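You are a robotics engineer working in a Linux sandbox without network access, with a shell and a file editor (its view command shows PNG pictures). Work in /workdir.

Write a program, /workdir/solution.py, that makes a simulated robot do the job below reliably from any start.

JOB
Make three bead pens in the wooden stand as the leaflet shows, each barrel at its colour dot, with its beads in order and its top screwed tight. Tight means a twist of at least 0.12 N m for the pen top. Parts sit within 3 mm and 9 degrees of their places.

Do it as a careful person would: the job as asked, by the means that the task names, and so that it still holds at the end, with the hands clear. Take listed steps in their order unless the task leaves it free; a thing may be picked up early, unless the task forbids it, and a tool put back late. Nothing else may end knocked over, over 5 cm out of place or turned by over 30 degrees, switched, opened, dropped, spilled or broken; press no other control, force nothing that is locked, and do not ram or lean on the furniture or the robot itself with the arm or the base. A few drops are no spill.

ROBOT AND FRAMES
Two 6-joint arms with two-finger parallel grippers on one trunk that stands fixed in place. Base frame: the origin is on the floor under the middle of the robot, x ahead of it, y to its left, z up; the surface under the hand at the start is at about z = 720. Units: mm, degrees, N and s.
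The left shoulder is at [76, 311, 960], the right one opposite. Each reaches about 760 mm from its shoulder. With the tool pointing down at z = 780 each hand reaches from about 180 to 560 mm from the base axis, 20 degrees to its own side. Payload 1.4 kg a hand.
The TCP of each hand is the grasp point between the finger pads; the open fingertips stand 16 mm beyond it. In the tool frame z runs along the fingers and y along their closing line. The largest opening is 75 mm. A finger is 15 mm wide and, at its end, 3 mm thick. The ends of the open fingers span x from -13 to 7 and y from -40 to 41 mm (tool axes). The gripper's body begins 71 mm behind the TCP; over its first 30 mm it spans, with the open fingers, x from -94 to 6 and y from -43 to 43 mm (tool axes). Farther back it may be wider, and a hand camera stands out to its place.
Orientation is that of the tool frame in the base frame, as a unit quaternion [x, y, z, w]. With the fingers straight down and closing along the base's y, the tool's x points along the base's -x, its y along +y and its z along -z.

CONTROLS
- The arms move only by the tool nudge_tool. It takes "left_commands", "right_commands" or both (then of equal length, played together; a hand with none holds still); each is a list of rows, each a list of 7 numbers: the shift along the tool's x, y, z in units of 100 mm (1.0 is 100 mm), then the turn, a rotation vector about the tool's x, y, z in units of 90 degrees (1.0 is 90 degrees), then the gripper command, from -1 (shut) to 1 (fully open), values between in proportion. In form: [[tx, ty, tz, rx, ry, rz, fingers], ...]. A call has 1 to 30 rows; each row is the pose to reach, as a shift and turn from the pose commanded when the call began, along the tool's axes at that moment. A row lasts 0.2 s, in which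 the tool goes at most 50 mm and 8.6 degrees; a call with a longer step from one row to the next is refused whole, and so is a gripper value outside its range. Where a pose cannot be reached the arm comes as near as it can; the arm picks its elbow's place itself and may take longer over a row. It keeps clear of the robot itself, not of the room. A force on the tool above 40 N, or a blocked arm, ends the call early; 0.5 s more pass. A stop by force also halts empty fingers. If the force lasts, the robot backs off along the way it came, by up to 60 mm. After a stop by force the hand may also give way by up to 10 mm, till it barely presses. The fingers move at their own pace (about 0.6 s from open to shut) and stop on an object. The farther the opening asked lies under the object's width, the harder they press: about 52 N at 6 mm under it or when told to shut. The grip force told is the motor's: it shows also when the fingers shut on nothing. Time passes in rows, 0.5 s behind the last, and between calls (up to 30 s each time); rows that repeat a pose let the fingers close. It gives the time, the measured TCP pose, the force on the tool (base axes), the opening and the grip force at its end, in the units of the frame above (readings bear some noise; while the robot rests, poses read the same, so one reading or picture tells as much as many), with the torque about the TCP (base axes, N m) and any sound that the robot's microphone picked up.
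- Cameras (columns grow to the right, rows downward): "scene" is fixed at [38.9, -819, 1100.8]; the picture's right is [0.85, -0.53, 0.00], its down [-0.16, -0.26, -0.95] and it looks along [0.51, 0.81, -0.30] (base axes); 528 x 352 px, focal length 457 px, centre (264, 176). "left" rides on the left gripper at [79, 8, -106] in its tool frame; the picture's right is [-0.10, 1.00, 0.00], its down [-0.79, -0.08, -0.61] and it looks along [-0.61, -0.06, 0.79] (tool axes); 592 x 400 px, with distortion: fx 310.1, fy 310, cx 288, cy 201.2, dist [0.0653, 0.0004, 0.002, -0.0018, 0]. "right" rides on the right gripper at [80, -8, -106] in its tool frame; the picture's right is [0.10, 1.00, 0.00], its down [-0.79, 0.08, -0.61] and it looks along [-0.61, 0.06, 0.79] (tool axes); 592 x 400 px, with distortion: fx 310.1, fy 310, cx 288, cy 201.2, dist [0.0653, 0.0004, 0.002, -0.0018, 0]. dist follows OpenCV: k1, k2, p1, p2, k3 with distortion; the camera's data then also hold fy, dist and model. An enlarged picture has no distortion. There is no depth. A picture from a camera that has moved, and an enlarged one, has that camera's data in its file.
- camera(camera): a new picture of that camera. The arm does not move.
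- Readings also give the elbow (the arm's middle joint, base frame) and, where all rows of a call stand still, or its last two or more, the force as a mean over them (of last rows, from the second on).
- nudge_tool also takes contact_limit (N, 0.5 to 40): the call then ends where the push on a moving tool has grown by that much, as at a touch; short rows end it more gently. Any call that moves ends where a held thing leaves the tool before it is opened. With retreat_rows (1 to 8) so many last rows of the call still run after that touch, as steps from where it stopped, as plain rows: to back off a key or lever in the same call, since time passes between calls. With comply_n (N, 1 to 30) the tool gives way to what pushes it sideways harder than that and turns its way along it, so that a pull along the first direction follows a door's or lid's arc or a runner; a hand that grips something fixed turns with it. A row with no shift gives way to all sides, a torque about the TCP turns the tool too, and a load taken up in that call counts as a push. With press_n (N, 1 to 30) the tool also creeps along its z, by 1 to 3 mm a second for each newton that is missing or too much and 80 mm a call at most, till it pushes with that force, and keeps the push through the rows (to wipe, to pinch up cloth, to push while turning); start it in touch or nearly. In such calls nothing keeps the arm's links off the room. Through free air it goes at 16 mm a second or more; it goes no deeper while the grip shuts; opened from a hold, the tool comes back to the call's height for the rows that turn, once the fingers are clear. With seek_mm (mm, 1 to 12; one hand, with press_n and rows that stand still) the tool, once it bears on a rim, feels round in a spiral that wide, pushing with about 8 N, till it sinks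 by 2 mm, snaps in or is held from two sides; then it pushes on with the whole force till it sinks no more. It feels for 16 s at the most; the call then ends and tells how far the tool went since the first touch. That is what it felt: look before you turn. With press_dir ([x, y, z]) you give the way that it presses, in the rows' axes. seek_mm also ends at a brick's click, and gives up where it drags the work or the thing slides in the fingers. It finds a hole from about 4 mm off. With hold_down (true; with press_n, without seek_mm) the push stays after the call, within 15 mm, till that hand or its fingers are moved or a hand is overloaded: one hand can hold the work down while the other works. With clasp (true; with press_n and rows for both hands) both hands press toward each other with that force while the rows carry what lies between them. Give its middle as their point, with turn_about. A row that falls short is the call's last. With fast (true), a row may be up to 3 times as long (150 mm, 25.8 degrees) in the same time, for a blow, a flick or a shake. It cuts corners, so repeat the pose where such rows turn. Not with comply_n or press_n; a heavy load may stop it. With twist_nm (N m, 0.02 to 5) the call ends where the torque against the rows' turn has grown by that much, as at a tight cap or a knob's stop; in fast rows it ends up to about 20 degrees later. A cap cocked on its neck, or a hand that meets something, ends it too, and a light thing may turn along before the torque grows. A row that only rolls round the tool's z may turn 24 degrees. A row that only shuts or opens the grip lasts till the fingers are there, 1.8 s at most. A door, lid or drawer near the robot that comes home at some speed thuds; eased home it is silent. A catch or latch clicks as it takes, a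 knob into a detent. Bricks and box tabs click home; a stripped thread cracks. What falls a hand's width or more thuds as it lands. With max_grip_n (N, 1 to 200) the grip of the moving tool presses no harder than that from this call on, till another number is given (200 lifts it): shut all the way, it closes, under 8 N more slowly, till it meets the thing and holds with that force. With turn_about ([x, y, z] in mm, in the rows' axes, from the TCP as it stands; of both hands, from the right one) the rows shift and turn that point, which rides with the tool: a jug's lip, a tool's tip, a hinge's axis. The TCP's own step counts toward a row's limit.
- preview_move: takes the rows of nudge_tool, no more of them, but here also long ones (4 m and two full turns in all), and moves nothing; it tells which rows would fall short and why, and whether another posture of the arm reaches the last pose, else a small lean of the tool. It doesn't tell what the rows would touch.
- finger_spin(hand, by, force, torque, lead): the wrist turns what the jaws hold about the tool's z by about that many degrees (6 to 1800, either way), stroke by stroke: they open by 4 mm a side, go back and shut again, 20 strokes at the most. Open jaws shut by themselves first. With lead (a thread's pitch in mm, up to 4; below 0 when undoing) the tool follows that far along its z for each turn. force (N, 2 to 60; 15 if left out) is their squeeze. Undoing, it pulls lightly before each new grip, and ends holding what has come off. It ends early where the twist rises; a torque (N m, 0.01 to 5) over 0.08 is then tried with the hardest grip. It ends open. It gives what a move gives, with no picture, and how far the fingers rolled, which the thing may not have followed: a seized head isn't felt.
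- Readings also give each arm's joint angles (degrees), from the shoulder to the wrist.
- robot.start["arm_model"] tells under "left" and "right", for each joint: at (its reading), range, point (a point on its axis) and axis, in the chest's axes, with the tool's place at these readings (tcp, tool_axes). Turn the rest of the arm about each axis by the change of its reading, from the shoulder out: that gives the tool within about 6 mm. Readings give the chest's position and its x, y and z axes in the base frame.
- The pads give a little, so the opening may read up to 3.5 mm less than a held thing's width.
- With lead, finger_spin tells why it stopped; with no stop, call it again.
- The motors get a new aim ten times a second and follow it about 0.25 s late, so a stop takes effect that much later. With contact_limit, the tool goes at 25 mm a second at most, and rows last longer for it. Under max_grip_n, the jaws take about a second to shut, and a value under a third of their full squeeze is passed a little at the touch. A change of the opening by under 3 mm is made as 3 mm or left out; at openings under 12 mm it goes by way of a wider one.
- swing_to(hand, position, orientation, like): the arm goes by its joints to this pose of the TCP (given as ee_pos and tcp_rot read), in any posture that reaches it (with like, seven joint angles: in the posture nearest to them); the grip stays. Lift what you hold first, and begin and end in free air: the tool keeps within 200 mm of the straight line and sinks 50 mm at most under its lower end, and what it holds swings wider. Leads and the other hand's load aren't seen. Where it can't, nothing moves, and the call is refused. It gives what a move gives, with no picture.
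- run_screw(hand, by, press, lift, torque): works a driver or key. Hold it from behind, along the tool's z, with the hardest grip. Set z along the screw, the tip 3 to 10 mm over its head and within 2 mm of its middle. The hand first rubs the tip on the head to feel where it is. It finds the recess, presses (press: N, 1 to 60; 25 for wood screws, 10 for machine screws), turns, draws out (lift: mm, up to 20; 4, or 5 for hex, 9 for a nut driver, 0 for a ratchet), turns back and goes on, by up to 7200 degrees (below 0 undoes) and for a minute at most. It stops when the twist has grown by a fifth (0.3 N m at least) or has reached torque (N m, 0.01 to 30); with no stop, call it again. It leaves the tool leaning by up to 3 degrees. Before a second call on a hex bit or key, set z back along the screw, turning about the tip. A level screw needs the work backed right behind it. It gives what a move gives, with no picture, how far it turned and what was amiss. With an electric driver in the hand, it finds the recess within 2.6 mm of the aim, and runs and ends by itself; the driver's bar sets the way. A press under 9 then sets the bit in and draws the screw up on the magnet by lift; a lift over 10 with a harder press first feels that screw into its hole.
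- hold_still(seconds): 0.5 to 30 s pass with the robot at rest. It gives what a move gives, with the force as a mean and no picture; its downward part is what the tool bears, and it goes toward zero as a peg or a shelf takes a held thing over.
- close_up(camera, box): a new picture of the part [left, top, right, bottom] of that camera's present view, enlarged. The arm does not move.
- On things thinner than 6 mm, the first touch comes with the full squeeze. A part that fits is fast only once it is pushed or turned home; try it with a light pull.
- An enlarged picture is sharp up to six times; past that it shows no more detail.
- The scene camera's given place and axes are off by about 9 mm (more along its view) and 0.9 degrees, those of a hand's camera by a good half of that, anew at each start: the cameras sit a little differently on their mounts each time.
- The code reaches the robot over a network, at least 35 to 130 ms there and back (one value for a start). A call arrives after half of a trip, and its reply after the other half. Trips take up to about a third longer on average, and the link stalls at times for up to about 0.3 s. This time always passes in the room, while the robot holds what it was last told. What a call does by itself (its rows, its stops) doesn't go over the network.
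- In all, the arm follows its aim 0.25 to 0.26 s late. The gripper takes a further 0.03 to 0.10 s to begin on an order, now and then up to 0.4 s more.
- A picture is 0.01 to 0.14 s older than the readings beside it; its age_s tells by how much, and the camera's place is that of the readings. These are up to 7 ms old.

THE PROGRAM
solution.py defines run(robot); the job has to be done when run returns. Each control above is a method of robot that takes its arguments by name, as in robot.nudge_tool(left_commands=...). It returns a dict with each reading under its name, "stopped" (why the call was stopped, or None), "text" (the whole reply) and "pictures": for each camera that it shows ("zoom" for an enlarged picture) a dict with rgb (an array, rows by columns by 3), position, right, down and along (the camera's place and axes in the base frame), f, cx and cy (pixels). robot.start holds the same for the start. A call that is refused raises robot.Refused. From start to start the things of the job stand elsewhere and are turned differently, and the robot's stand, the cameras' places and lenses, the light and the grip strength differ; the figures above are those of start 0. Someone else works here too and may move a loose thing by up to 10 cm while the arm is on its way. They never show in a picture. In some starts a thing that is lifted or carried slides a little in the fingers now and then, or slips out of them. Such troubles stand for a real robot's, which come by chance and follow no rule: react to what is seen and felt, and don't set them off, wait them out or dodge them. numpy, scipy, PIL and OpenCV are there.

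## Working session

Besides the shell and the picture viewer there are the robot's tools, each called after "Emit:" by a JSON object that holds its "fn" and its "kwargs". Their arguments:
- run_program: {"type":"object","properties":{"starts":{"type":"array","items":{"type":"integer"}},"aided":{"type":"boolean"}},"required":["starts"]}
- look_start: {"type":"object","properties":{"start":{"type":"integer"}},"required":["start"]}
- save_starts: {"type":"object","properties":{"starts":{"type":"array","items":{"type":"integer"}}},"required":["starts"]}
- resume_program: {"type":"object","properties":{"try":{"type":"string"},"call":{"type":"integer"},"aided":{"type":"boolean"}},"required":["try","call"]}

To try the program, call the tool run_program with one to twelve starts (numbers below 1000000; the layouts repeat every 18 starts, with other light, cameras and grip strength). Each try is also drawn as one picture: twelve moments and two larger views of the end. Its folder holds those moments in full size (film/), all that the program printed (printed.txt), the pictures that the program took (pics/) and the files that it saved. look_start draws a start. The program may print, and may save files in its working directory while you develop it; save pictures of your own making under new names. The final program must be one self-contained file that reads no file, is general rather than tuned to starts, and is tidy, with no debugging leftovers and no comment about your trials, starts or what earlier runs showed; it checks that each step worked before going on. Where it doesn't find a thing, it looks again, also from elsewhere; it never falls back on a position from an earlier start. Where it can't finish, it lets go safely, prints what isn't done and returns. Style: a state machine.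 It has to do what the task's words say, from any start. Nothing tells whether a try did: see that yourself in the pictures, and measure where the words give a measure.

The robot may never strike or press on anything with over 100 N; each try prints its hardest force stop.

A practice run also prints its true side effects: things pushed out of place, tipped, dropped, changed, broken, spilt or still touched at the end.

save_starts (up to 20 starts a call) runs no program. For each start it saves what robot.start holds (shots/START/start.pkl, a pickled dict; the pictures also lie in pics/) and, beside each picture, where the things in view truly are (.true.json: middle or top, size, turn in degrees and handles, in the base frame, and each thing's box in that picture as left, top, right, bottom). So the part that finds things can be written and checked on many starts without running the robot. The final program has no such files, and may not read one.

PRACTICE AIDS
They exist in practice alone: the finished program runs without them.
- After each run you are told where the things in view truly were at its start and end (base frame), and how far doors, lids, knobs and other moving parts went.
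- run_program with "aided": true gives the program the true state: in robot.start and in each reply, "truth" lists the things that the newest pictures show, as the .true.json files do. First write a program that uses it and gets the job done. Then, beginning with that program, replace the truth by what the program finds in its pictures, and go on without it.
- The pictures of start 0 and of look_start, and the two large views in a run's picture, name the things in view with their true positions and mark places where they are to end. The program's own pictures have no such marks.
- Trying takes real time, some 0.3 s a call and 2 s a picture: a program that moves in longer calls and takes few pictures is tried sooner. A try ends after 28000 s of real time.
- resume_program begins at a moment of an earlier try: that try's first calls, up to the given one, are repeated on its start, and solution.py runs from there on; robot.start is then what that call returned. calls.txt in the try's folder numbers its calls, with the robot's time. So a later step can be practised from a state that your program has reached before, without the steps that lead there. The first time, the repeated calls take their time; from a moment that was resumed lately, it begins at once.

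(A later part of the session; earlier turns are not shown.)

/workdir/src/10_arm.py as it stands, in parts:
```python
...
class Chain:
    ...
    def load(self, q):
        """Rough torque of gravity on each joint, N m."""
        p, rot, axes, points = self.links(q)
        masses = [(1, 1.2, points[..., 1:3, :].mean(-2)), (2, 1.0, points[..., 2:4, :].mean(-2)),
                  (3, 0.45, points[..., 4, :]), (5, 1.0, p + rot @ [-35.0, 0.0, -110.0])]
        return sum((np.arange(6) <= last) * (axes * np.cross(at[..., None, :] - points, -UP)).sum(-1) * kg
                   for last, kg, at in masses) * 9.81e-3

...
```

```bash
cd /workdir; cat src/60_survey.py src/70_work.py
```

```text
# ---------------------------------------------------------------- looking round

class Scout:
    """Moves the cameras about, and keeps the room and the calibration up with what they show."""

    def __init__(self, robot):
        self.arms = [Arm(robot, side) for side in ("left", "right")]
        self.room = Room(self.arms)
        self.calibration = Calibration(self.arms)
        self.tips = []

    # ---- moving

    def travel(self, arm, p, yaw, tilt, **care):
        for _ in range(2):
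            if arm.follow(self.room.way_to(arm, p, yaw, tilt, **care)):
                return
        raise Trouble("the %s arm did not get through" % arm.side)

    def park(self, arm):
        self.travel(arm, np.array([255.0, 410.0 * arm.sign, 960.0]), 20.0 * arm.sign, 5.0)

    def face(self, arm, target, yaw, tilt, distance, **wishes):
        """Brings an arm's camera to bear on a target; tells whether it could."""
        for pose in itertools.islice(self.room.viewpoints(arm, target, yaw, tilt, distance, **wishes), 3):
            try:
                self.travel(arm, *pose)
                return True
            except Trouble:
                continue
        return False

    def azimuth(self, arm, point):
        return heading(point - arm.chain.base)

    # ---- the first survey

    def measure_fingers(self, arm):
        """Notes where the open fingertips show, until they have been seen well twice."""
        if sum(seen.view.arm is arm for seen in self.tips) < 4:
            view = arm.look(2.4, at=arm.locate(HEEL))
            pair = [fingertip(view, side, arm.width) for side in (-1, 1)]
            if all(pair):
                self.tips += pair

    def find_stand(self):
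        """Sets the board's rough place from the first sockets that a wide picture shows."""
        views, found = [], []
        for x, y, tilt in ((290, 200, 8), (350, 150, 20), (240, 150, 0), (380, 300, 20)):
            for arm in self.arms:
                arm.opening = FULL_OPENING
                at = np.array([x, y * arm.sign, 960.0])
                self.travel(arm, at, -20.0 * arm.sign, tilt)
                views.append(arm.look())
                arm.white = mat_colour([view for view in views if view.arm is arm])
                self.measure_fingers(arm)
                found += sockets(views[-1])
            if len(found) >= 2:
                break
        else:
            raise Trouble("the stand is not to be seen")
        offsets = {colour + " socket": (1 - k) * SOCKET_PITCH for k, colour in enumerate(LEAFLET)}
        self.room.origin = np.median([seen.anchor * [1, 1, 0] - [0, offsets[seen.kind], 0] for seen in found], 0)
        return views

    def sweep(self, arm):
        """Pictures of an arm's half of the board, in postures like those of its work."""
        views = []
        for x, y, swing, tilt, distance in ((-155, 330, 0, 0, 280), (10, 320, -15, 15, 260), (0, 90, 15, 20, 270),
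                                            (-150, 100, 25, 0, 280), (-15, 0, -15, 35, 240)):
            target = self.room.on_board([x, y * arm.sign, STAND_TOP_Z + 5])
            if self.face(arm, target, self.azimuth(arm, target) + swing * arm.sign, tilt, distance):
                views += [arm.look()] + [arm.look(2.4, centre=np.array([column, 0])) for column in (172, 412)]
                self.measure_fingers(arm)
        return views

    def survey(self):
        views = self.find_stand()
        for arm in self.arms:
            self.park(self.room.other(arm))
            views += self.sweep(arm)
            arm.white = mat_colour([view for view in views if view.arm is arm and view.f < 400])
        self.calibrate(views)
        self.list_barrels(views)
        return views

    def calibrate(self, views):
        """Calibrates on the things that are one of a kind, then on all sockets and upright beads."""
        seen = [one for view in views for one in sockets(view) + upright_beads(view)]
        single = [one for one in seen if sum(one.kind in layers for layers in LEAFLET.values()) < 2]
        for chosen, apart, leeway in ((single, np.inf, 2.0), (seen, 7.0, 0.3)):
            self.calibration = Calibration(self.arms)
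            for one in self.tips:
                self.calibration.add(one, noise=0.12)
            groups = self.group(chosen, apart)
            marks = [self.mark(group, leeway) for group in groups]
            self.room.pens = []
            for colour in LEAFLET:
                own = [mark for mark, group in zip(marks, groups) if group[0].kind == colour + " socket"]
                if not own:
                    raise Trouble("the %s dot is not to be seen" % colour)
                self.room.pens.append(Pen(colour, own[0]))
            row = sorted((pen.socket for pen in self.room.pens), key=lambda mark: mark.at[1])
            self.calibration.spans = [(a, b, SOCKET_PITCH) for a, b in zip(row, row[1:])]
            self.calibration.solve(12)
            self.room.align()
            for view in views:
                view.place()
        self.room.parts = [Part(group[0].kind, mark, KINDS[group[0].kind][0].mouth, UP)
                           for mark, group in zip(marks, groups) if group[0].kind in KINDS]

    def resting(self, seen):
        """Where the anchor of something seen is, given that it rests on the mat or on the table."""
        at = seen.view.on_level(seen.pixel, seen.anchor[2])
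        if seen.kind in KINDS and self.room.off_mat(at) > 2:
            return seen.view.on_level(seen.pixel, seen.anchor[2] - MAT_Z + TABLE_Z)
        return at

    def group(self, seen, apart):
        """Sorts sightings into groups that show the same thing, the best seen first."""
        groups = []
        for one in sorted(seen, key=lambda one: -one.score):
            for group in groups:
                if group[0].kind == one.kind and np.linalg.norm(self.resting(group[0]) - self.resting(one)) < apart:
                    group.append(one)
                    break
            else:
                groups.append([one])
        return sorted(groups, key=lambda group: -sum(one.score for one in group))

    def mark(self, group, leeway):
        """A new mark for a group of sightings, which go into the calibration."""
        at = np.median([self.resting(one) for one in group], 0)
        at[2] = self.resting(group[0])[2]
        mark = Mark(at, 4.0 if group[0].kind in KINDS and abs(self.room.off_mat(at)) < 9 else leeway)
        for one in group:
            self.calibration.add(one, mark, 0.3 + 0.3 / one.view.scale(at))
        return mark

    def list_barrels(self, views):
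        neck = self.room.on_board(RACK + (BARREL_LENGTH - COLLAR) * UP)
        seen = [one for view in views if view.shows(neck, -60) for one in barrels_near(view, neck)]
        self.room.barrels = []
        for colour in LEAFLET:
            for group in self.group([one for one in seen if one.kind == colour + " barrel"], 7.0)[:1]:
                self.room.barrels.append(Part(colour, self.mark(group, 1.5), axis=UP))
        self.calibration.solve(2)

# ---------------------------------------------------------------- the steps of the work

@dataclass
class Held:
    """A part in a hand, with its middle (a barrel: its neck) and its axis in the tool's frame."""
    arm: Arm
    part: Part
    centre: np.ndarray
    axis: np.ndarray
    width: float

    @property
    def lost(self):
        return self.arm.width < self.width - 4


class Worker(Scout):
    """Takes parts and builds the pens."""

    def __init__(self, robot):
        super().__init__(robot)
        self.held = None

    # ---- taking a bead or a top

    def reach_for(self, part, grip):
        """Opens the hand over a part and looks at it from there."""
        grip.arm.opening = jaws_for(part.shape)
        self.travel(grip.arm, grip.p + 45 * UP, grip.yaw, grip.tilt)
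        return grip.arm.look(3.5, at=part.centre)

    def straddle(self, part, grip):
        """Sets the open fingers down on both sides of a part; gives its middle in the tool's frame."""
        arm = grip.arm
        goal = pinch_poses(self.room, part, np.array([grip.yaw]), np.array([grip.tilt]))[0][0]
        wanted = grip.rot.T @ (part.centre - goal)
        corner = HEEL - [TIP_WIDTH * (grip.tilt < 0), 0, 0]
        arm.go((goal + 20 * UP, grip.yaw, grip.tilt), pace=12)
        for _ in range(3):
            landing = goal + grip.rot @ corner
            arm.hover(landing - 2.5 * UP, grip.rot, corner, 8, 1.2)
            arm.touch_down(corner, landing[2])
            centre = part.centre + np.clip(arm.locate(corner)[2] - landing[2] - 0.5, -7, 3) * UP
            view = arm.look(4, at=centre)
            patch = Patch(view, centre, detail=6.0)
            shift, score, _ = fit_outline(patch, centre, part.shape, 5, frame(part.axis))
            dbg('low', part.kind, score, shift, centre[2] - part.centre[2])
            if score < 0.35:
                break
            p, rot = arm.pose()
            point = rot.T @ (view.on_level(patch.pixel(shift), centre[2]) - p)
            miss = rot @ (point - wanted) * [1, 1, 0]
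            dbg('  miss', turn(UP, -grip.yaw) @ miss)
            if -2.5 < miss @ level(grip.yaw) < (1.5 if part.shape is FLAT else 2.5) and np.linalg.norm(miss) < 3.5:
                return point * [1, 0, 1]
            goal = goal + miss
            arm.dip(-7, corner)
        arm.shift(45 * UP)
        raise Trouble("the %s part did not come between the fingers" % part.kind)

    def take(self, part, grip):
        arm = grip.arm
        centre = self.straddle(part, grip)
        arm.grip(0, max_grip_n=22)
        held = Held(arm, part, centre, arm.pose()[1].T @ part.axis, arm.width)
        dbg('grip', arm.width, arm.squeeze)
        if abs(arm.width - part.shape.width + 1) > 3.5:
            self.let_go(arm, part.shape)
            raise Trouble("the fingers did not close on the %s part" % part.kind)
        self.held = held
        self.room.parts.remove(part)
        arm.shift(10 * UP, pace=4)
        arm.shift(35 * UP)
        self.check_hold()

    def check_hold(self):
        if self.held.lost:
            raise Trouble("the %s part slipped out" % self.held.part.kind)

    def let_go(self, arm, shape):
        arm.grip(jaws_for(shape))
        arm.shift(12 * UP, pace=5)
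        arm.shift(35 * UP)

    # ---- threading

    def watch(self, arm, target, yaw, pen):
        """Brings the other hand's camera to look across an arm's heading at a point of a pen."""
        other = self.room.other(arm)
        if not self.face(other, target, yaw + 105 * arm.sign, 48, 250, ignore=[pen], sway=(36, 18, 70)):
            raise Trouble("no place to watch the %s pen from" % pen.colour)

    def rod_planes(self, pen, view, tip, bottom):
        """The planes in which a view shows a rod's tip, with the held part's bottom at a height above it."""
        ray = unit(tip - view.at)
        covered = max(7 * -ray[2] / np.hypot(*ray[:2]) + 1.5 - bottom, 0)
        bare = pen.tip[2] - pen.filled(pen.layers)[2]
        planes, reach = [], 8
        if bare - covered < 10:
            shape = KINDS[pen.beads[-1]][0]
            centre = tip - (bare + shape.height / 2) * UP
            patch = Patch(view, centre, (22, 22), 5.0)
            shift, score, _ = fit_outline(patch, centre, shape, 8)
            dbg('  bead below', score, shift)
            if score > 0.3:
                planes, reach, tip = view.planes(patch.pixel(shift))[:1], 2, tip + patch.room(shift) - centre
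        if bare - covered > 3.5:
            seen = rod_near(view, tip - covered * UP, min(bare - covered - 1, 22), reach, end=not covered)
            if seen:
                planes = view.planes(seen.pixel)[:1 if covered else 2]
        if not planes:
            raise Trouble("the rod of the %s pen is not to be seen" % pen.colour)
        return planes

    def finger_offset(self, arm, view, point):
        """By how much the other hand's camera sees an arm's fingers off their readings, and the patch round them."""
        patch = Patch(view, point, (30, 30), 6.0)
        shift, score, outline = finger_near(patch, *arm.pose(), arm.width, 10)
        if score < 0.3:
            raise Trouble("the %s fingers are not to be seen" % arm.side)
        patch.hide(outline)
        return patch.room(shift) - point, patch

    def measure(self, pen, tip):
        """Finds the held part in its hand; gives the rod's tip for the watching arm and for the holding one."""
        held, arm, shape = self.held, self.held.arm, self.held.part.shape
        p, rot = arm.pose()
        centre, axes = p + rot @ held.centre, frame(rot @ held.axis)
        own, side = arm.look(3.5, at=tip), self.room.other(arm).look(4.2, at=tip - 2 * UP)
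        patch = Patch(own, centre, detail=6.0)
        shift, score, _ = fit_outline(patch, centre, shape, 5, axes)
        planes = own.planes(patch.pixel(shift)) if score > 0.35 else []
        centre = meeting(planes + [(rot[:, 1], centre)], centre, (1.5, 1.5, 2.5))
        offset, patch = self.finger_offset(arm, side, centre)
        shift, share, _ = fit_outline(patch, centre + offset, shape, 3, axes)
        planes += moved(side.planes(patch.pixel(patch.flat(centre + offset) + shift)), -offset)
        both = meeting(planes, centre)
        agree = max(abs(normal @ (both - at)) for normal, at in planes)
        if share > 0.2 and agree < 0.6:
            centre = both
        old = held.centre
        held.centre = rot.T @ (centre - p)
        bottom = centre[2] + offset[2] - shape.height / 2 - tip[2]
        planes = self.rod_planes(pen, side, tip, bottom)
        planes += moved(self.rod_planes(pen, own, tip - offset, bottom)[:1], offset)
        tip = meeting(planes, tip)
        dbg('  measure own %.2f' % score, offset, 'arc %.2f' % share, shift, 'agree %.2f' % agree, 'hold', held.centre - old, 'tip', tip - pen.tip, 'rel', centre + offset - tip - shape.height / 2 * UP)
        return tip, tip - offset

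    def line_up(self, pen, rot, tip, search):
        """Brings the held part's bore over a rod's tip; gives that tip as measure does."""
        held, arm = self.held, self.held.arm
        for attempt in range(4):
            tip, target = self.measure(pen, tip)
            goal = target + search + (held.part.shape.height / 2 - 0.5) * UP
            out = arm.locate(held.centre) - goal
            miss = np.linalg.norm(out + out[2] * arm.arc(held.centre))
            if 1.5 < out[2] < 8 and miss < 0.5 + 0.25 * attempt:
                break
            ok = arm.hover(goal, rot, held.centre, 5, 0.45, 1.5)
            dbg('  hover', ok, 'was %.1f' % miss)
            self.check_hold()
        return tip, target

    def thread(self, pen):
        """Puts the held bead or top on a pen's rod."""
        held, arm, shape = self.held, self.held.arm, self.held.part.shape
        half, depth = shape.height / 2, 5.5 if shape is CAP else 8.0
        yaw, tilt = yaw_and_tilt(arm.pose()[1])
        tilt += np.degrees(np.arcsin(arm.pose()[1] @ held.axis @ level(yaw)))
        yaw = threading_yaws(self.room, arm, pen, [tilt])[tilt][0]
        rot, tip = attitude(yaw, tilt), pen.tip
        self.travel(arm, tip + (half + 28) * UP - rot @ held.centre, yaw, tilt, load=[np.r_[held.centre, 9]])
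        self.check_hold()
        arm.go((tip + (half + 11) * UP - rot @ held.centre, yaw, tilt), pace=5)
        self.watch(arm, tip, yaw, pen)
        for search in ((0, 0), (0, 0), (1.3, 0), (-1.3, 0), (0, 1), (0, -1)):
            tip, target = self.line_up(pen, rot, tip, turn(UP, yaw) @ np.r_[search, 0])
            ok = arm.sink(arm.locate(held.centre)[2] - half - target[2] + depth, held.centre)
            dbg(' sunk', ok, arm.force)
            self.check_hold()
            tip, target = self.measure(pen, tip)
            miss = target + half * UP - arm.locate(held.centre)
            if np.hypot(*miss[:2]) < 3 and miss[2] > 0.55 * depth:
                break
            arm.dip(-miss[2] - 11, held.centre)
        else:
            raise Trouble("the %s part does not go on the %s pen" % (held.part.kind, pen.colour))
        arm.grip(jaws_for(shape) + 2)
        self.held = None
        pen.layers += 1
        arm.shift(30 * UP - 15 * level(yaw))

    # ---- screwing

    def hold_barrel(self, pen, stance):
        """Grips a pen's barrel between the stand and its first bead."""
        arm, rot = stance.holder, attitude(stance.yaw, HOLD_TILT)
        arm.opening = 30
        back = 6 * UP - 24 * level(stance.yaw)
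        self.travel(arm, pen.waist + back - rot @ HOLD_POINT, stance.yaw, HOLD_TILT)
        self.watch(arm, pen.waist + 15 * UP, stance.yaw, pen)
        own, side = arm.look(3, at=pen.neck - 10 * UP), stance.turner.look(3, at=pen.waist + back / 2 + 10 * UP)
        necks = [barrel_near(view, pen.colour, pen.neck, 8) for view in (own, side)]
        if not all(necks):
            raise Trouble("the %s barrel is not to be seen" % pen.colour)
        offset, _ = self.finger_offset(arm, side, arm.locate(HOLD_POINT))
        planes = own.planes(necks[0].pixel) + moved(side.planes(necks[1].pixel), -offset)
        waist = meeting(planes, pen.neck) + pen.waist - pen.neck
        arm.go((waist + 4 * UP - rot @ HOLD_POINT, stance.yaw, HOLD_TILT), pace=5)
        ok = arm.settle(waist, rot, HOLD_POINT, across=0.8, along=1.2)
        arm.grip(0, max_grip_n=200)
        dbg('holder', offset, 'waist', waist - pen.waist, ok, arm.locate(HOLD_POINT) - waist, arm.width, arm.squeeze, arm.force)
        if not 6 < arm.width < 11:
            raise Trouble("the fingers did not close on the %s barrel" % pen.colour)

    def find_top(self, pen, stance):
        """Where the top is, as seen from both ends of the turning hand's stroke."""
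        arm, planes = stance.turner, []
        shape = KINDS[pen.beads[-1]][0] if pen.beads else CAP
        bead = pen.filled(4) - shape.height / 2 * UP if pen.beads else pen.tip + 2 * UP
        above = pen.tip + 24 * UP
        arm.opening = 20
        self.travel(arm, above - attitude(stance.last, stance.tilt) @ TURN_POINT, stance.last, stance.tilt, hands_gap=5)
        for yaw in (stance.last, stance.first):
            arm.pivot(above, TURN_POINT, yaw, stance.tilt, pace=7)
            view = arm.look(3.5, at=bead)
            patch = Patch(view, bead, (22, 22), 5.0)
            shift, score, _ = fit_outline(patch, bead, shape, 9)
            dbg('  top', score, shift)
            if score < 0.35:
                raise Trouble("the top of the %s pen is not to be seen" % pen.colour)
            planes += view.planes(patch.pixel(shift))
        return meeting(planes, bead, (8, 8, 1.5)) + pen.tip - bead + 3 * UP
```

```bash
cd /workdir; for f in hooks t_barrel0 t_pen r1 t_screw t_survey2 data pics calls jl; do echo "#### $f"; cat dev/$f.py; done
```

```text
#### hooks

import pickle,time,os,io
np.set_printoptions(precision=2,suppress=True,linewidth=160)
VIEWS=[]; CALLS=[]; TAG=['']; ARMS={}
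_vi=View.__init__
def _vinit(self,arm,q,picture):
    _vi(self,arm,q,picture)
    VIEWS.append(dict(side=arm.side,q=q.copy(),errors=arm.errors.copy(),white=arm.white.copy(),width=arm.width,pic={k:v for k,v in picture.items() if k!='rgb'},t=arm.reply['time_s'],tag=caller(),call=COUNT[0]))
View.__init__=_vinit
COUNT=[0]
_rd=Arm.read
def _read(self,reply):
    _rd(self,reply); p,rot=self.pose()
    if CALLS: CALLS[-1].update(side=self.side,p=p,yt=np.array(yaw_and_tilt(rot)),q=self.q.copy(),aim=self.aim.copy(),aimp=self.true_pose(self.aim)[0],force=self.force,torque=np.array(reply[self.side+'_ft_torque']),w=self.width,sq=self.squeeze)
Arm.read=_read
class Proxy:
    def __init__(s,robot): s._r=robot; s.start=robot.start; s.Refused=robot.Refused
    def __getattr__(s,name):
        f=getattr(s._r,name)
        def g(**k):
            COUNT[0]+=1
            fr=sys._getframe(1); st=[]
            while fr and len(st)<5: st.append(fr.f_code.co_name); fr=fr.f_back
            e=dict(n=COUNT[0],name=name,tag=TAG[0],stack='<'.join(st),rows=len(k.get('left_commands',k.get('right_commands',[])))); CALLS.append(e)
            r=f(**k)
            e.update(t=r.get('time_s'),stopped=r.get('stopped'),notes=[l for l in r['text'].split('\n') if not l.startswith(('left_','right_','time_s','chest'))][:4] if name not in('close_up','camera') else [],truth=r.get('truth'))
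            return r
        return g
import sys
def save_log(robot,**more):
    pickle.dump(dict(views=VIEWS,calls=CALLS,start=START[0],**more),open('log.pkl','wb'))
START=[None]
def wrap_robot(robot):
    START[0]=robot.start; return Proxy(robot)
def _names(): return {id(v):k for k,v in globals().items() if isinstance(v,(type,Shape)) and getattr(v,'__module__','')==View.__module__}
def snap(obj,label=''):
    names=_names()
    class P(pickle.Pickler):
        def persistent_id(s,o):
            if isinstance(o,Proxy): return 'robot'
            if isinstance(o,np.ndarray) and o.ndim==3 and o.dtype==np.uint8: return 'none'
            return names.get(id(o))
    with open('snap_%d.pkl'%COUNT[0],'wb') as f: P(f,4).dump((obj,COUNT[0],START[0]))
    if label: print('snap',COUNT[0],label)
def unsnap(robot,path):
    class U(pickle.Unpickler):
        def persistent_load(s,k): return robot if k=='robot' else None if k=='none' else globals()[k]
    obj,COUNT[0],START[0]=U(open(path,'rb')).load(); return obj
def show(arm,tag=''):
    p,rot=arm.pose(); r=arm.reply
    print(tag,r['time_s'],arm.side[0],p,np.array(yaw_and_tilt(rot)),'F',arm.force,'w',arm.width,arm.squeeze,r['stopped'] or '')
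def tell(robot,name,near,tag=''):
    for cam in ('left','right','scene'):
        T=robot.camera(camera=cam).get('truth') or []
        c=[t for t in T if name in t['name'] and np.linalg.norm(np.array(t['centre'])-near)<35]
        if c: break
    print('  truth',tag,[(t['name'],t['centre'],t['tilt'],t['yaw']) for t in c])
def resume(robot):
    import glob
    for f in sorted(glob.glob('/workdir/runs/*/snap_*.pkl'),key=os.path.getmtime)[::-1][:60]:
        try: obj=unsnap(robot,f)
        except Exception as e: continue
        if all(np.abs(np.array(robot.start[a.side+'_joint angles'])[JOINTS]-a.q).max()<0.6 for a in obj.arms) and abs(max(a.reply['time_s'] for a in obj.arms)-robot.start['time_s'])<3:
            print('resumed',f); return obj
    raise SystemExit('no snapshot')
DBG=[]
def dbg(*a):
    TAG[0]=' '.join(str(x) for x in a[:2] if isinstance(x,str))
    line='%4d '%COUNT[0]+' '.join('%.2f'%x if isinstance(x,(float,np.floating)) else str(np.round(x,1)) if isinstance(x,np.ndarray) else str(x) for x in a)
    open('dbg.txt','a').write(line+'\n')
def caller():
    fr=sys._getframe(2)
    while fr.f_code.co_name in('look','<listcomp>','<genexpr>','_vinit'): fr=fr.f_back
    return fr.f_code.co_name
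#### t_barrel0
def put_barrel(s,robot,pen):
    room=s.room; arm=s.arms[1]; other=s.arms[0]
    barrel=[b for b in room.barrels if b.kind==pen.colour][0]
    drop=15.
    best=None
    for tilt in (45,50,55,60):
        for swing in (0,-10,10,-20,20):
            at=barrel.mark.at-drop*UP; yaw=s.azimuth(arm,at)*0.5+swing; to=pen.neck-drop*UP; yaw2=s.azimuth(arm,to)
            q,c=room.postures(arm,np.array([at,at+50*UP,to+15*UP,to+45*UP]),attitude(np.array([yaw,yaw,yaw2,yaw2]),tilt))
            if np.isfinite(c).all():
                gap=room.clearance(arm,q[:1],30,(barrel,))[0]; gap2=room.clearance(arm,q[2:3],30,(barrel,))[0]
                cost=c.sum()+max(0,15-gap)+max(0,12-gap2)+abs(swing)/20+abs(tilt-45)/10
                if best is None or cost<best[0]: best=(cost,tilt,yaw,yaw2,gap,gap2)
    _,tilt,yaw,yaw2,g1,g2=best
    rot=attitude(yaw,tilt); arm.opening=32
    at=barrel.mark.at-drop*UP
    s.travel(arm,at-40*level(yaw)+15*UP,yaw,tilt)
    TAG[0]='pre'; v=arm.look(3,at=barrel.mark.at-10*UP)
    seen=barrel_near(v,barrel.kind,barrel.mark.at,6)
    if seen: s.calibration.add(seen,barrel.mark,0.3); s.calibration.solve(2)
    at=barrel.mark.at-drop*UP
    arm.go((at,yaw,tilt),pace=8); ok=arm.settle(at,rot,across=1.0,along=2)
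    p,R=arm.pose(); neck=R.T@(barrel.mark.at-p); up=R.T@UP
    arm.grip(0)
    room.barrels.remove(barrel)
    arm.go((p+50*UP,yaw,tilt),pace=6)
    load=[np.r_[neck+k*up,5] for k in range(-75,64,10)]
    rot=attitude(yaw2,tilt); foot=neck-77*up
    goal=pen.socket.at-3*UP
    s.travel(arm,goal+25*UP-rot@foot,yaw2,tilt,load=load)
    ok=hover(arm,goal,rot,foot,8,0.8)
    p0=arm.locate(foot); arm.dip(p0[2]-goal[2]+16,foot); d=arm.locate(foot)-p0; F=arm.force
    arm.grip(16); arm.grip(30); p,R=arm.pose()
    arm.go((p-35*level(yaw2),yaw2,tilt),pace=10); pen.seated=True
    TAG[0]='seated'; v=arm.look(2,at=pen.neck+20*UP); seen=barrel_near(v,pen.colour,pen.neck,8)
    print(pen.colour,'tilt',tilt,'down',d,'F',F,'seen',seen and Patch(v,pen.neck).flat(v.at+v.ray(seen.pixel)*100))
#### t_pen
def st(arm,pen,*tag):
    v=arm.look(5,at=pen.tip-10*UP); T=CALLS[-1]['truth'] or []
    c=[t for t in T if np.linalg.norm(np.array(t['centre'])[:2]-pen.tip[:2])<15 and ('top' in t['name'] or 'barrel' in t['name'])]
    dbg('st',[(t['name'][4:],t['centre'],t['tilt'],t['yaw']) for t in c],*tag)
def fetch(s,part,pen):
    g=best_grip(s.room,part,pen); dbg('grip',part.kind,g.arm.side,g.yaw,g.tilt,g.cost); s.park(s.room.other(g.arm))
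    v=s.reach_for(part,g)
    if part.kind=='top': seen=top_near(v,part.centre,6)
    else: seen=min((b for b in upright_beads(v) if b.kind==part.kind),key=lambda b:np.linalg.norm(b.anchor-part.mark.at),default=None)
    if not seen: dbg('not seen'); return False
    s.calibration.add(seen,part.mark,0.15); s.calibration.solve(2); v.place()
    if part.shape is FACETED:
        part.facing=fit_outline(Patch(v,part.centre),part.centre,part.shape,2.0)[2]
        g=best_grip(s.room,part,pen); s.park(s.room.other(g.arm)); s.reach_for(part,g)
    s.take(part,g); s.thread(pen); return True
def run(robot):
    robot=wrap_robot(robot); s=resume(robot); s.__class__=Worker; s.held=None
    try:
        for a in s.arms: a.read(robot.start)
        pen=s.room.pens[0]
        for kind in LEAFLET['pink'][:4]:
            for part in [p for p in s.room.parts if p.kind==kind]:
                if fetch(s,part,pen): break
        part=Part('top',Mark(np.array([435,0,733.]),0.3),0.0,UP); s.room.parts.append(part)
        fetch(s,part,pen)
        for a in s.arms: s.park(a)
        snap(s,'topped')
    finally:
        save_log(robot)
#### r1
def st(arm,pen,*tag):
    v=arm.look(4,at=pen.tip-20*UP); T=CALLS[-1]['truth'] or []
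    c=[t for t in T if np.linalg.norm(np.array(t['centre'])[:2]-pen.tip[:2])<15 and ('top' in t['name'] or 'barrel' in t['name'])]
    dbg('st',[(t['name'][4],t['centre'],t['tilt'],t['yaw']) for t in c],*tag)
def run(robot):
    robot=wrap_robot(robot); s=resume(robot)
    try:
        pen=s.room.pens[0]; a=stances(s.room,pen)[0]; dbg('stance',a.holder.side,a.yaw,a.tilt,a.first,a.last)
        s.hold_barrel(pen,a)
        c=s.find_top(pen,a); arm=a.turner; dbg('top',c-pen.tip)
        arm.grip(20); s.keep=(a,c); snap(s,'held')
        arm.hover(c,attitude(a.first,a.tilt),TURN_POINT,0,1.0,1.5)
        for k in range(16):
            arm.pivot(c,TURN_POINT,a.first,a.tilt,pace=6); ok=arm.settle(c,attitude(a.first,a.tilt),TURN_POINT,across=1.2,along=1.5); arm.grip(0,max_grip_n=25)
            T0=arm.torque[2],a.holder.reply[a.holder.side+'_ft_torque'][2]; w=arm.width
            arm.pivot(c,TURN_POINT,a.last,a.tilt); r=arm.reply
            st(arm,pen,k,ok,w,arm.locate(TURN_POINT)-c,'Tz',T0[0],arm.torque[2],'H',T0[1],r[a.holder.side+'_ft_torque'][2],'F',arm.force,arm.width,[l for l in r['text'].split('\n') if not l.startswith(('left_','right_','chest','time'))])
            arm.grip(20)
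    finally:
        save_log(robot)
#### t_screw
def st(robot,arm,pen,tag):
    v=arm.look(5,at=pen.tip-10*UP); T=CALLS[-1]['truth'] or []
    c=[t for t in T if np.linalg.norm(np.array(t['centre'])[:2]-pen.tip[:2])<15 and ('top' in t['name'] or 'barrel' in t['name'])]
    print('  ',tag,[(t['name'][4:],t['centre'][2],t['tilt'],t['yaw']) for t in c])
def stroke_path(arm,pivot,hold,yaw,tilt,pace=4.):
    y0=yaw_and_tilt(arm.pose()[1])[0]; n=int(abs(yaw-y0)/pace)+1
    rot=attitude(np.linspace(y0,yaw,n+1)[1:],tilt)
    return arm.joints_for(pivot-rot@hold,rot)[0]
def swing(arm,pivot,hold,yaw,tilt,pace=4.,**k):
    return arm.follow(stroke_path(arm,pivot,hold,yaw,tilt,pace),**k)
def mutual(a,b):
    (ca,ra),(cb,rb)=a,b
    return np.min([cKDTree(ca[ra==r]).query(cb,distance_upper_bound=120)[0]-r-rb for r in np.unique(ra)],0).min(-1)
def notes(r): return [l for l in r['text'].split('\n') if not l.startswith(('left_','right_','chest','time'))]
#### t_survey2
def run(robot):
    s=Scout(robot)
    try:
        t=time.process_time()
        views=s.survey()
        print('t',s.arms[1].reply['time_s'],len(views),len(s.tips),'origin',s.room.origin,'miss',[np.percentile(np.linalg.norm(m,axis=1),[50,90,100]) for m in s.calibration.misses])
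        print(sorted(p.kind for p in s.room.parts),[(b.kind,s.room.local(b.mark.at)) for b in s.room.barrels])
    finally:
        save_log(robot)
#### data
import sys,pickle,glob,json,os
import numpy as np
from PIL import Image
sys.path.insert(0,'/workdir')
def build(extra=()):
    src=''.join(open(f).read() for f in sorted(glob.glob('/workdir/src/[0-8]*.py'))+list(extra))
    open('/tmp/S_%d.py'%os.getpid(),'w').write(src)
    import importlib.util
    sp=importlib.util.spec_from_file_location('S','/tmp/S_%d.py'%os.getpid()); m=importlib.util.module_from_spec(sp); sys.modules['S']=m; sp.loader.exec_module(m)
    return m
class Fake:
    class Refused(Exception): pass
    def __init__(s,start): s.start=start
def truth(n):
    out={}
    for f in glob.glob('/workdir/shots/%d/pics/*.true.json'%(n%18)):
        for t in json.load(open(f))['things']:
            out[(t['name'],tuple(t['centre']))]=t
    return list(out.values())
def load(S,folder,own=False):
    L=pickle.load(open(folder+'/log.pkl','rb'))
    for pic in L['start']['pictures'].values():
        if pic['rgb'] is None: pic['rgb']=np.zeros((400,592,3),np.uint8)
    robot=Fake(L['start'])
    arms={h:S.Arm(robot,h) for h in ('left','right')}
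    files=sorted(glob.glob(folder+'/pics/*_zoom.png'),key=lambda f:int(os.path.basename(f).split('_')[0]))
    views=[]
    for f,v in zip(files[-len(L['views']):],L['views']):
        pic=dict(v['pic'],rgb=np.array(Image.open(f).convert('RGB')))
        if own: arms[v['side']].errors=v['errors']; arms[v['side']].white=v['white']
        w=S.View(arms[v['side']],v['q'],pic); w.tag=v['tag']; w.file=f; w.width=v['width']; w.meta=v
        views.append(w)
    return L,arms,views
def calibrated(S,n):
    L,arms,views=load(S,'/workdir/runs/011_start%d'%n)
    for h in arms: arms[h].white=S.mat_colour([v for v in views if v.arm.side==h and v.tag=='wide'])
    seen=[]; tips=[]
    for v in views:
        if v.tag=='tips': tips+=[S.fingertip(v,s,v.width) for s in (-1,1)]
        else: seen+=S.sockets(v)+(S.upright_beads(v))
    for gate in (1000,8):
        cal=S.Calibration(list(arms.values()))
        for s in tips:
            if s: cal.add(s,None,0.1)
        marks=[]
        for s in seen:
            if gate>100 and s.kind in('white','gold'): continue
            s.view.place(); s.anchor=s.view.on_level(s.pixel,s.anchor[2])
            near=[m for k,m in marks if k==s.kind and np.linalg.norm(m.at-s.anchor)<gate]
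            if not near: marks.append((s.kind,S.Mark(s.anchor,0.3))); near=[marks[-1][1]]
            cal.add(s,near[0],0.4 if s.view.tag=='tile' else 0.6)
        cal.solve(12)
    for v in views: v.place()
    return arms,views,marks,cal
#### pics
import sys,pickle,glob,os,re
sys.path.insert(0,'/workdir')
from PIL import Image,ImageDraw
run,pat=sys.argv[1],sys.argv[2]; cols=int(sys.argv[3]) if len(sys.argv)>3 else 4; sc=float(sys.argv[4]) if len(sys.argv)>4 else 0.6
L=pickle.load(open('/workdir/runs/%s/log.pkl'%run,'rb'))
files=sorted(glob.glob('/workdir/runs/%s/pics/*_zoom.png'%run),key=lambda f:int(os.path.basename(f).split('_')[0]))[-len(L['views']):]
it=[(f,v) for f,v in zip(files,L['views']) if re.search(pat,'%d %s'%(v['call'],v['tag']))]
w,h=int(592*sc),int(400*sc); W=Image.new('RGB',(w*min(cols,len(it)),h*((len(it)+cols-1)//cols))); d=ImageDraw.Draw(W)
for k,(f,v) in enumerate(it):
    W.paste(Image.open(f).convert('RGB').rotate(180).resize((w,h),Image.LANCZOS),(k%cols*w,k//cols*h)); d.text((k%cols*w+2,k//cols*h+2),'%d %s %s'%(v['call'],v['side'][0],v['tag']),fill=(255,0,0))
W.save('/tmp/m.png'); print(len(it))
#### calls
import sys,pickle,numpy as np
np.set_printoptions(precision=1,suppress=True,linewidth=200)
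L=pickle.load(open('/workdir/runs/%s/log.pkl'%sys.argv[1],'rb'))
a,b=int(sys.argv[2]),int(sys.argv[3])
for c in L['calls']:
    if a<=c['n']<=b:
        print(c['n'],c.get('t'),c['name'][:5],c['rows'],c['stack'].replace('play<','')[:34],*([c['side'][0],c['p'],c['yt'],'aim',c['aimp']-c['p'],'F',c['force'],'w',c['w']] if 'p' in c else []),c.get('stopped') or '',[n[:110] for n in c.get("notes",[]) if "allow a turn" not in n] or '')
#### jl
import sys,pickle,numpy as np
np.set_printoptions(precision=2,suppress=True,linewidth=200,sign=' ',floatmode='fixed')
L=pickle.load(open('/workdir/runs/%s/log.pkl'%sys.argv[1],'rb'))
a,b=int(sys.argv[2]),int(sys.argv[3]); last={}
for c in L['calls']:
    if 'p' not in c: continue
    l=last.get(c['side']); last[c['side']]=c
    if a<=c['n']<=b and l:
        print(c['n'],c['side'][0],c['rows'],c['stack'].replace('play<','')[:12],'dq',c['q']-l['q'],'aim-q',c['aim']-c['q'],'dp',(c['p']-l['p']).round(1))
```

```bash
cd /workdir; ls runs/029_start0 | head -30; cat runs/029_start0/dbg.txt | cut -c1-220; sed -n '270,280p' runs/029_start0/calls.txt | cut -c1-150; python3 dev/calls.py 029_start0 300 325
```

```text
calls.txt
dbg.txt
film
film.png
log.pkl
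pics
printed.txt
snap_276.pkl
solution.py
 262 stance left -80.00 40.00 100.00 70.00
 270 holder [-1.9  3.4  0.5] waist [ 2.9 -3.3 -3.9] True [-0.3  0.2 -0.2] 9.10 52.20 [-0.8 -0.7  0.2]
 273   top 0.64 [ 0.  -2.5]
 275   top 0.65 [ 1.2 -2.3]
 275 top [ 0.7  1.7 -0.6]
 291 st [('b', [515.0, 19.0, 802.0], 1, -73.0), ('t', [514.0, 19.0, 874.0], 0, 143.0)] 0 True 11.40 [0.8 0.1 0.4] Tz 0.00 0.07 H -0.02 -0.02 F [5.1 1.7 1.2] 11.40 ["right joints allow a turn about the tool's z of: [150.0
 301 st [('b', [515.0, 19.0, 802.0], 1, -73.0), ('t', [514.0, 19.0, 874.0], 1, 113.0)] 1 True 11.80 [1.7 0.8 6.4] Tz -0.02 0.07 H -0.02 -0.06 F [3.8 2.  2.1] 11.40 ["right joints allow a turn about the tool's z of: [150.
 309 st [('b', [515.0, 19.0, 802.0], 1, -73.0), ('t', [514.0, 18.0, 874.0], 1, 84.0)] 2 True 11.40 [ 1.  -0.5  1.6] Tz -0.09 0.04 H -0.02 -0.06 F [4.3 1.9 1.6] 11.40 ["right joints allow a turn about the tool's z of: [15
 315 st [('b', [515.0, 19.0, 802.0], 1, -73.0), ('t', [514.0, 18.0, 874.0], 1, 53.0)] 3 True 11.40 [ 1.1 -0.4  1.1] Tz 0.01 0.08 H -0.02 -0.08 F [4.4 2.  1.6] 11.40 ["right joints allow a turn about the tool's z of: [150
 334 st [('b', [515.0, 19.0, 802.0], 1, -73.0), ('t', [514.0, 18.0, 874.0], 1, 24.0)] 4 False 11.40 [1.3 0.4 2. ] Tz -0.02 0.07 H -0.02 -0.03 F [4.2 2.8 1.4] 11.40 ["right joints allow a turn about the tool's z of: [150.
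 347 st [('b', [515.0, 19.0, 802.0], 1, -73.0), ('t', [514.0, 18.0, 874.0], 1, -5.0)] 5 True 11.40 [ 1.2 -0.2  0.9] Tz -0.03 0.08 H -0.02 -0.07 F [5.  2.5 1.6] 11.40 ["right joints allow a turn about the tool's z of: [15
 365 st [('b', [515.0, 19.0, 802.0], 1, -73.0), ('t', [514.0, 18.0, 874.0], 1, -35.0)] 6 True 11.40 [ 1.4 -0.3 -0.9] Tz -0.01 0.04 H -0.02 0.01 F [5.2 2.9 1.6] 11.40 ["right joints allow a turn about the tool's z of: [15
 378 st [('b', [515.0, 19.0, 802.0], 1, -72.0), ('t', [514.0, 18.0, 874.0], 1, -65.0)] 7 True 11.80 [ 0.9 -0.5 -0.1] Tz -0.02 0.06 H -0.02 -0.01 F [4.9 3.1 0.7] 11.80 ["right joints allow a turn about the tool's z of: [1
 389 st [('b', [515.0, 19.0, 802.0], 1, -72.0), ('t', [514.0, 17.0, 874.0], 1, -95.0)] 8 True 11.40 [ 0.4 -1.1 -1.8] Tz -0.04 0.06 H -0.02 -0.04 F [5.6 3.3 0.7] 11.40 ["right joints allow a turn about the tool's z of: [1
 397 st [('b', [515.0, 18.0, 802.0], 1, -72.0), ('t', [514.0, 17.0, 874.0], 1, -125.0)] 9 True 11.40 [ 1.  -0.8 -1.5] Tz 0.03 0.11 H -0.02 -0.01 F [4.8 2.7 0.7] 11.40 ["right joints allow a turn about the tool's z of: [1
 403 st [('b', [515.0, 18.0, 802.0], 1, -72.0), ('t', [514.0, 17.0, 874.0], 1, -155.0)] 10 True 11.80 [ 1.  -0.2 -0.1] Tz -0.03 0.07 H -0.02 -0.03 F [5.7 3.  0.9] 11.80 ["right joints allow a turn about the tool's z of: 
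 409 st [('b', [514.0, 18.0, 802.0], 1, -72.0), ('t', [514.0, 17.0, 874.0], 1, 176.0)] 11 True 11.40 [ 1.  -0.4  1. ] Tz -0.05 0.05 H -0.02 -0.04 F [5.2 2.6 2.3] 11.40 ["right joints allow a turn about the tool's z of: [
 419 st [('b', [514.0, 18.0, 802.0], 1, -72.0), ('t', [514.0, 17.0, 874.0], 1, 146.0)] 12 True 11.40 [ 0.8 -1.  -1.9] Tz 0.00 0.07 H -0.02 -0.02 F [5.8 3.2 1.4] 11.40 ["right joints allow a turn about the tool's z of: [1
 425 st [('b', [515.0, 18.0, 802.0], 1, -72.0), ('t', [514.0, 17.0, 874.0], 1, 116.0)] 13 True 11.80 [ 1.3 -0.4  0.3] Tz -0.03 0.05 H -0.02 -0.02 F [5.4 3.2 1.6] 11.80 ["right joints allow a turn about the tool's z of: [
 438 st [('b', [515.0, 18.0, 802.0], 1, -72.0), ('t', [514.0, 17.0, 874.0], 1, 86.0)] 14 True 11.40 [ 1.3 -0.3  1.5] Tz -0.05 0.08 H -0.02 -0.05 F [4.9 2.1 0.6] 11.40 ["right joints allow a turn about the tool's z of: [1
 457 st [('b', [515.0, 18.0, 802.0], 1, -72.0), ('t', [514.0, 17.0, 874.0], 1, 57.0)] 15 False 11.80 [ 1.2 -0.6 -3.4] Tz 0.00 0.08 H -0.02 0.00 F [ 5.8  3.  -1.1] 11.80 ["right joints allow a turn about the tool's z of: 
270 421.0 s nudge_tool
271 422.3 s nudge_tool
272 422.4 s close_up
273 424.4 s nudge_tool
274 424.5 s close_up
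275 425.8 s nudge_tool
276 427.8 s nudge_tool
277 429.6 s nudge_tool
278 430.8 s nudge_tool
279 432.6 s nudge_tool
280 433.8 s nudge_tool
300 462.4 nudge 10 follow<pivot<run<<module> r [508.2  16.7 886. ] [70.3 40.9] aim [0.9 2.6 6.7] F [3.8 2.  2.1] w 11.4  
301 None close 0 look<st<run<<module><_run_code  
302 463.8 nudge 3 grip<run<<module><_run_code r [508.7  16.5 885.9] [70.1 40.8] aim [0.5 2.7 6.1] F [ 0.7  0.8 -0.1] w 20.5  
303 465.8 nudge 7 follow<pivot<run<<module> r [512.4  21.6 887.6] [100.3  40.7] aim [ -0.8  -6.2 -10.6] F [-7.  -1.9 -1. ] w 20.5  
304 467.7 nudge 6 trim<settle<run<<module> r [507.6  13.7 874.3] [100.   38.5] aim [ 5.4 -1.4  5.9] F [3.7 1.9 0.8] w 20.5  
305 468.9 nudge 3 trim<settle<run<<module> r [510.2  15.1 881.4] [100.  39.] aim [ 0.5 -3.1 -6. ] F [1.5 1.1 1.7] w 20.5  
306 470.1 nudge 3 trim<settle<run<<module> r [509.   15.4 880.5] [100.   39.2] aim [ 2.6 -2.1 -1.5] F [2.3 2.1 0.4] w 20.5  
307 471.3 nudge 3 grip<run<<module><_run_code r [509.7  15.7 880.8] [100.1  39.3] aim [ 1.8 -2.  -0.3] F [-1.8 -0.4  0. ] w 11.4  
308 473.9 nudge 10 follow<pivot<run<<module> r [507.5  15.5 881.4] [70.  40.3] aim [1.  2.9 8.5] F [4.3 1.9 1.6] w 11.4  
309 None close 0 look<st<run<<module><_run_code  
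310 475.3 nudge 3 grip<run<<module><_run_code r [508.1  15.5 880.5] [70.  40.4] aim [0.1 1.7 5.3] F [ 1.4  0.3 -0.4] w 20.5  
311 477.5 nudge 8 follow<pivot<run<<module> r [509.7  16.8 884. ] [100.2  39.6] aim [ 0.7 -3.1 -9.2] F [-8.4 -2.5 -1.1] w 20.5  
312 478.7 nudge 3 trim<settle<run<<module> r [510.1  16.1 880.9] [100.2  39.3] aim [ 1.1 -1.8 -2.2] F [1.7 1.1 0.8] w 20.5  
313 479.9 nudge 3 grip<run<<module><_run_code r [510.3  16.  880.8] [100.2  39.2] aim [ 1.6 -1.4 -1.2] F [-3.1 -1.1  0. ] w 11.4  
314 482.5 nudge 10 follow<pivot<run<<module> r [507.6  15.6 880.8] [70.3 40.5] aim [0.6 2.5 7.5] F [4.4 2.  1.6] w 11.4  
315 None close 0 look<st<run<<module><_run_code  
316 483.9 nudge 3 grip<run<<module><_run_code r [507.9  15.  879.4] [69.9 40.4] aim [-0.2  1.9  4.3] F [ 1.3  0.  -0.6] w 20.1  
317 486.1 nudge 8 follow<pivot<run<<module> r [509.   16.8 880.7] [100.1  39.7] aim [ 1.1 -3.3 -7.6] F [-7.4 -3.7 -0.4] w 20.1  
318 488.0 nudge 6 trim<settle<run<<module> r [509.9  14.8 876.2] [99.9 38.9] aim [ 3.2 -2.9  0.2] F [-5.1 -2.5 -1.2] w 20.1  
319 489.2 nudge 3 trim<settle<run<<module> r [509.1  15.3 877.1] [100.   39.2] aim [ 3.9 -2.  -0.2] F [-2.6 -0.1 -1.2] w 20.1  
320 490.4 nudge 3 trim<settle<run<<module> r [509.6  15.7 877.7] [100.   39.2] aim [ 3.7 -1.3  1.1] F [1.2 0.5 0.7] w 20.1  
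321 491.6 nudge 3 trim<settle<run<<module> r [511.   16.4 881.5] [100.   39.4] aim [ 2.6 -1.9 -1.9] F [-0.1 -0.4  0. ] w 20.1  
322 492.8 nudge 3 trim<settle<run<<module> r [511.7  16.9 881.4] [100.   39.5] aim [ 1.1 -2.3 -2.6] F [-5.4 -2.7 -1.2] w 20.1  
323 494.0 nudge 3 trim<settle<run<<module> r [512.   17.  882.6] [100.   39.5] aim [ 0.9 -2.3 -3.1] F [-5.9 -2.5 -1.9] w 20.1  
324 495.3 nudge 3 trim<settle<run<<module> r [508.5  15.1 873.2] [100.  39.] aim [ 3.4 -1.   5. ] F [-3.3 -2.1 -1.7] w 20.1  
325 497.1 nudge 6 trim<settle<run<<module> r [514.2  18.2 887.1] [100.   39.6] aim [-1.7 -3.7 -4.7] F [2.  0.3 1. ] w 20.1  
```

```bash
cd /workdir; python3 dev/calls.py 029_start0 276 300; python3 - <<'E'
import pickle
L=pickle.load(open('/workdir/runs/029_start0/log.pkl','rb'))
for c in L['calls']:
    if c['n'] in (291,457):
        for t in c['truth']: print(t)
        break
E
cat runs/029_start0/printed.txt | tail -20
```

```text
276 425.8 nudge 3 grip<run<<module><_run_code r [512.   15.6 909.4] [100.1  39.9] aim [-0.8 -2.4 -7.8] F [-4.7 -2.9 -1. ] w 20.1  
277 427.8 nudge 7 follow<go<hover<run r [511.5  16.7 869.3] [100.2  39.9] aim [ 0.8  2.1 15.7] F [7.8 3.4 0.5] w 20.1  
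278 429.6 nudge 6 trim<settle<hover<run r [508.3  14.4 874.2] [100.1  39.4] aim [ 2.1  2.  11.7] F [6.3 1.7 0.3] w 20.1  
279 430.8 nudge 3 trim<settle<hover<run r [512.3  16.6 879.7] [100.2  39.9] aim [-1.4 -0.4  2.1] F [ 0.6  1.5 -0.2] w 20.1  
280 432.6 nudge 6 trim<settle<hover<run r [508.6  15.1 878.5] [100.2  39.7] aim [1.2 0.7 4.6] F [4.3 2.3 0.7] w 20.1  
281 433.8 nudge 3 trim<settle<hover<run r [509.8  15.1 877.1] [100.2  39.7] aim [1.6 1.1 6.6] F [1.1 1.4 0.2] w 20.1  
282 435.1 nudge 3 trim<settle<hover<run r [510.1  15.5 879. ] [100.2  39.8] aim [2.8 1.8 1.6] F [ 0.8  0.7 -0.3] w 20.1  
283 436.3 nudge 3 follow<pivot<run<<module> r [512.8  17.  876.4] [100.   40.1] aim [ 2.2  2.7 14.6] F [8.2 3.4 0.6] w 20.1  
284 438.1 nudge 6 trim<settle<run<<module> r [511.6  16.6 882.5] [100.   40.3] aim [-1.3  0.9  2.2] F [ 1.3  0.7 -0.3] w 20.1  
285 439.3 nudge 3 trim<settle<run<<module> r [512.3  17.  887.4] [100.   40.3] aim [-0.5  1.  -3.7] F [ 0.4  0.7 -0.1] w 20.1  
286 441.1 nudge 6 trim<settle<run<<module> r [510.1  15.5 877.1] [100.   39.9] aim [2.1 2.5 1.7] F [2.  0.5 0.4] w 20.1  
287 442.3 nudge 3 trim<settle<run<<module> r [508.5  15.1 874.7] [100.   39.9] aim [2.3 2.4 5.5] F [5.4 2.1 1.4] w 20.1  
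288 443.5 nudge 3 trim<settle<run<<module> r [509.9  15.8 879.4] [100.   40.1] aim [1.3 1.9 2.4] F [4.5 2.4 0.3] w 20.1  
289 444.7 nudge 3 grip<run<<module><_run_code r [510.5  16.1 879.5] [100.   40.2] aim [1.2 1.9 3.2] F [-2.7 -0.6  0.4] w 11.4  
290 447.4 nudge 10 follow<pivot<run<<module> r [507.3  16.1 880.2] [70.3 40.1] aim [ 2.3  4.2 13.5] F [5.1 1.7 1.2] w 11.4  
291 None close 0 look<st<run<<module><_run_code  
292 448.7 nudge 3 grip<run<<module><_run_code r [509.7  17.2 881. ] [70.2 40.6] aim [-0.5  2.7  7.7] F [ 2.9  1.4 -1. ] w 20.1  
293 450.7 nudge 7 follow<pivot<run<<module> r [511.7  20.8 888.5] [100.5  40.7] aim [ -0.6  -4.7 -10.4] F [-7.9 -1.9 -0.1] w 20.1  
294 452.5 nudge 6 trim<settle<run<<module> r [511.9  17.2 887.7] [100.3  39.4] aim [ 0.5 -4.1 -6.3] F [-6.4 -2.5 -1.4] w 20.1  
295 454.4 nudge 6 trim<settle<run<<module> r [513.   16.9 880.8] [100.2  38.9] aim [ 1.  -2.1 -3.9] F [-2.8 -0.1 -0.6] w 20.1  
296 456.1 nudge 6 trim<settle<run<<module> r [513.2  16.9 885.4] [100.2  39. ] aim [ 0.2 -2.  -0.3] F [-4.6 -2.6 -0.5] w 20.1  
297 457.4 nudge 3 trim<settle<run<<module> r [512.   16.6 883.5] [100.3  39. ] aim [ 2.2 -0.2  2.6] F [-3.8 -1.6 -0.8] w 20.1  
298 458.6 nudge 3 trim<settle<run<<module> r [509.7  15.6 879.7] [100.3  38.8] aim [4.6 1.1 4.8] F [-2.2 -0.5 -0.8] w 20.1  
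299 459.8 nudge 3 grip<run<<module><_run_code r [510.9  17.2 885.9] [100.3  39.3] aim [ 2.1 -1.2 -3.7] F [-0.8  0.2  0.5] w 11.8  
300 462.4 nudge 10 follow<pivot<run<<module> r [508.2  16.7 886. ] [70.3 40.9] aim [0.9 2.6 6.7] F [3.8 2.  2.1] w 11.4  
{'name': 'pen barrel', 'centre': [515.0, 19.0, 802.0], 'size': [10.0, 10.0, 140.0], 'yaw': -73.0, 'tilt': 1, 'foot_top_z': [732.0, 872.0]}
{'name': 'round bead', 'centre': [514.0, 19.0, 823.0], 'size': [16.0, 16.0, 14.0], 'yaw': -115.0, 'tilt': 1, 'foot_top_z': [816.0, 830.0]}
{'name': 'faceted bead', 'centre': [514.0, 19.0, 837.0], 'size': [16.0, 18.0, 14.0], 'yaw': -163.0, 'tilt': 1, 'foot_top_z': [830.0, 844.0]}
{'name': 'flat bead', 'centre': [405.0, 250.0, 730.0], 'size': [18.0, 18.0, 8.0], 'yaw': -90.0, 'tilt': 0, 'foot_top_z': [726.0, 734.0]}
{'name': 'round bead', 'centre': [514.0, 19.0, 859.0], 'size': [16.0, 16.0, 14.0], 'yaw': -107.0, 'tilt': 1, 'foot_top_z': [852.0, 866.0]}
{'name': 'pen barrel', 'centre': [515.0, -50.0, 802.0], 'size': [10.0, 10.0, 140.0], 'yaw': -43.0, 'tilt': 0, 'foot_top_z': [732.0, 872.0]}
{'name': 'round bead', 'centre': [375.0, -276.0, 733.0], 'size': [16.0, 16.0, 14.0], 'yaw': -122.0, 'tilt': 0, 'foot_top_z': [726.0, 740.0]}
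{'name': 'flat bead', 'centre': [514.0, 19.0, 848.0], 'size': [18.0, 18.0, 8.0], 'yaw': 23.0, 'tilt': 1, 'foot_top_z': [844.0, 852.0]}
{'name': 'round bead', 'centre': [575.0, 245.0, 733.0], 'size': [16.0, 16.0, 14.0], 'yaw': -3.0, 'tilt': 0, 'foot_top_z': [726.0, 740.0]}
{'name': 'faceted bead', 'centre': [488.0, 84.0, 733.0], 'size': [16.0, 18.0, 14.0], 'yaw': -115.0, 'tilt': 0, 'foot_top_z': [726.0, 740.0]}
{'name': 'pen barrel', 'centre': [517.0, -121.0, 802.0], 'size': [10.0, 10.0, 140.0], 'yaw': -67.0, 'tilt': 2, 'foot_top_z': [732.0, 872.0]}
{'name': 'faceted bead', 'centre': [442.0, 275.0, 733.0], 'size': [16.0, 18.0, 14.0], 'yaw': -178.0, 'tilt': 0, 'foot_top_z': [726.0, 740.0]}
{'name': 'round bead', 'centre': [525.0, 195.0, 733.0], 'size': [16.0, 16.0, 14.0], 'yaw': -90.0, 'tilt': 0, 'foot_top_z': [726.0, 740.0]}
{'name': 'round bead', 'centre': [442.0, -445.0, 733.0], 'size': [16.0, 16.0, 14.0], 'yaw': -83.0, 'tilt': 0, 'foot_top_z': [726.0, 740.0]}
{'name': 'flat bead', 'centre': [473.0, 233.0, 730.0], 'size': [18.0, 18.0, 8.0], 'yaw': 78.0, 'tilt': 0, 'foot_top_z': [726.0, 734.0]}
{'name': 'pen top', 'centre': [514.0, 19.0, 874.0], 'size': [12.0, 12.0, 14.0], 'yaw': 143.0, 'tilt': 0, 'foot_top_z': [868.0, 881.0]}
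resumed /workdir/runs/028_start0/snap_262.pkl
snap 276 held
```

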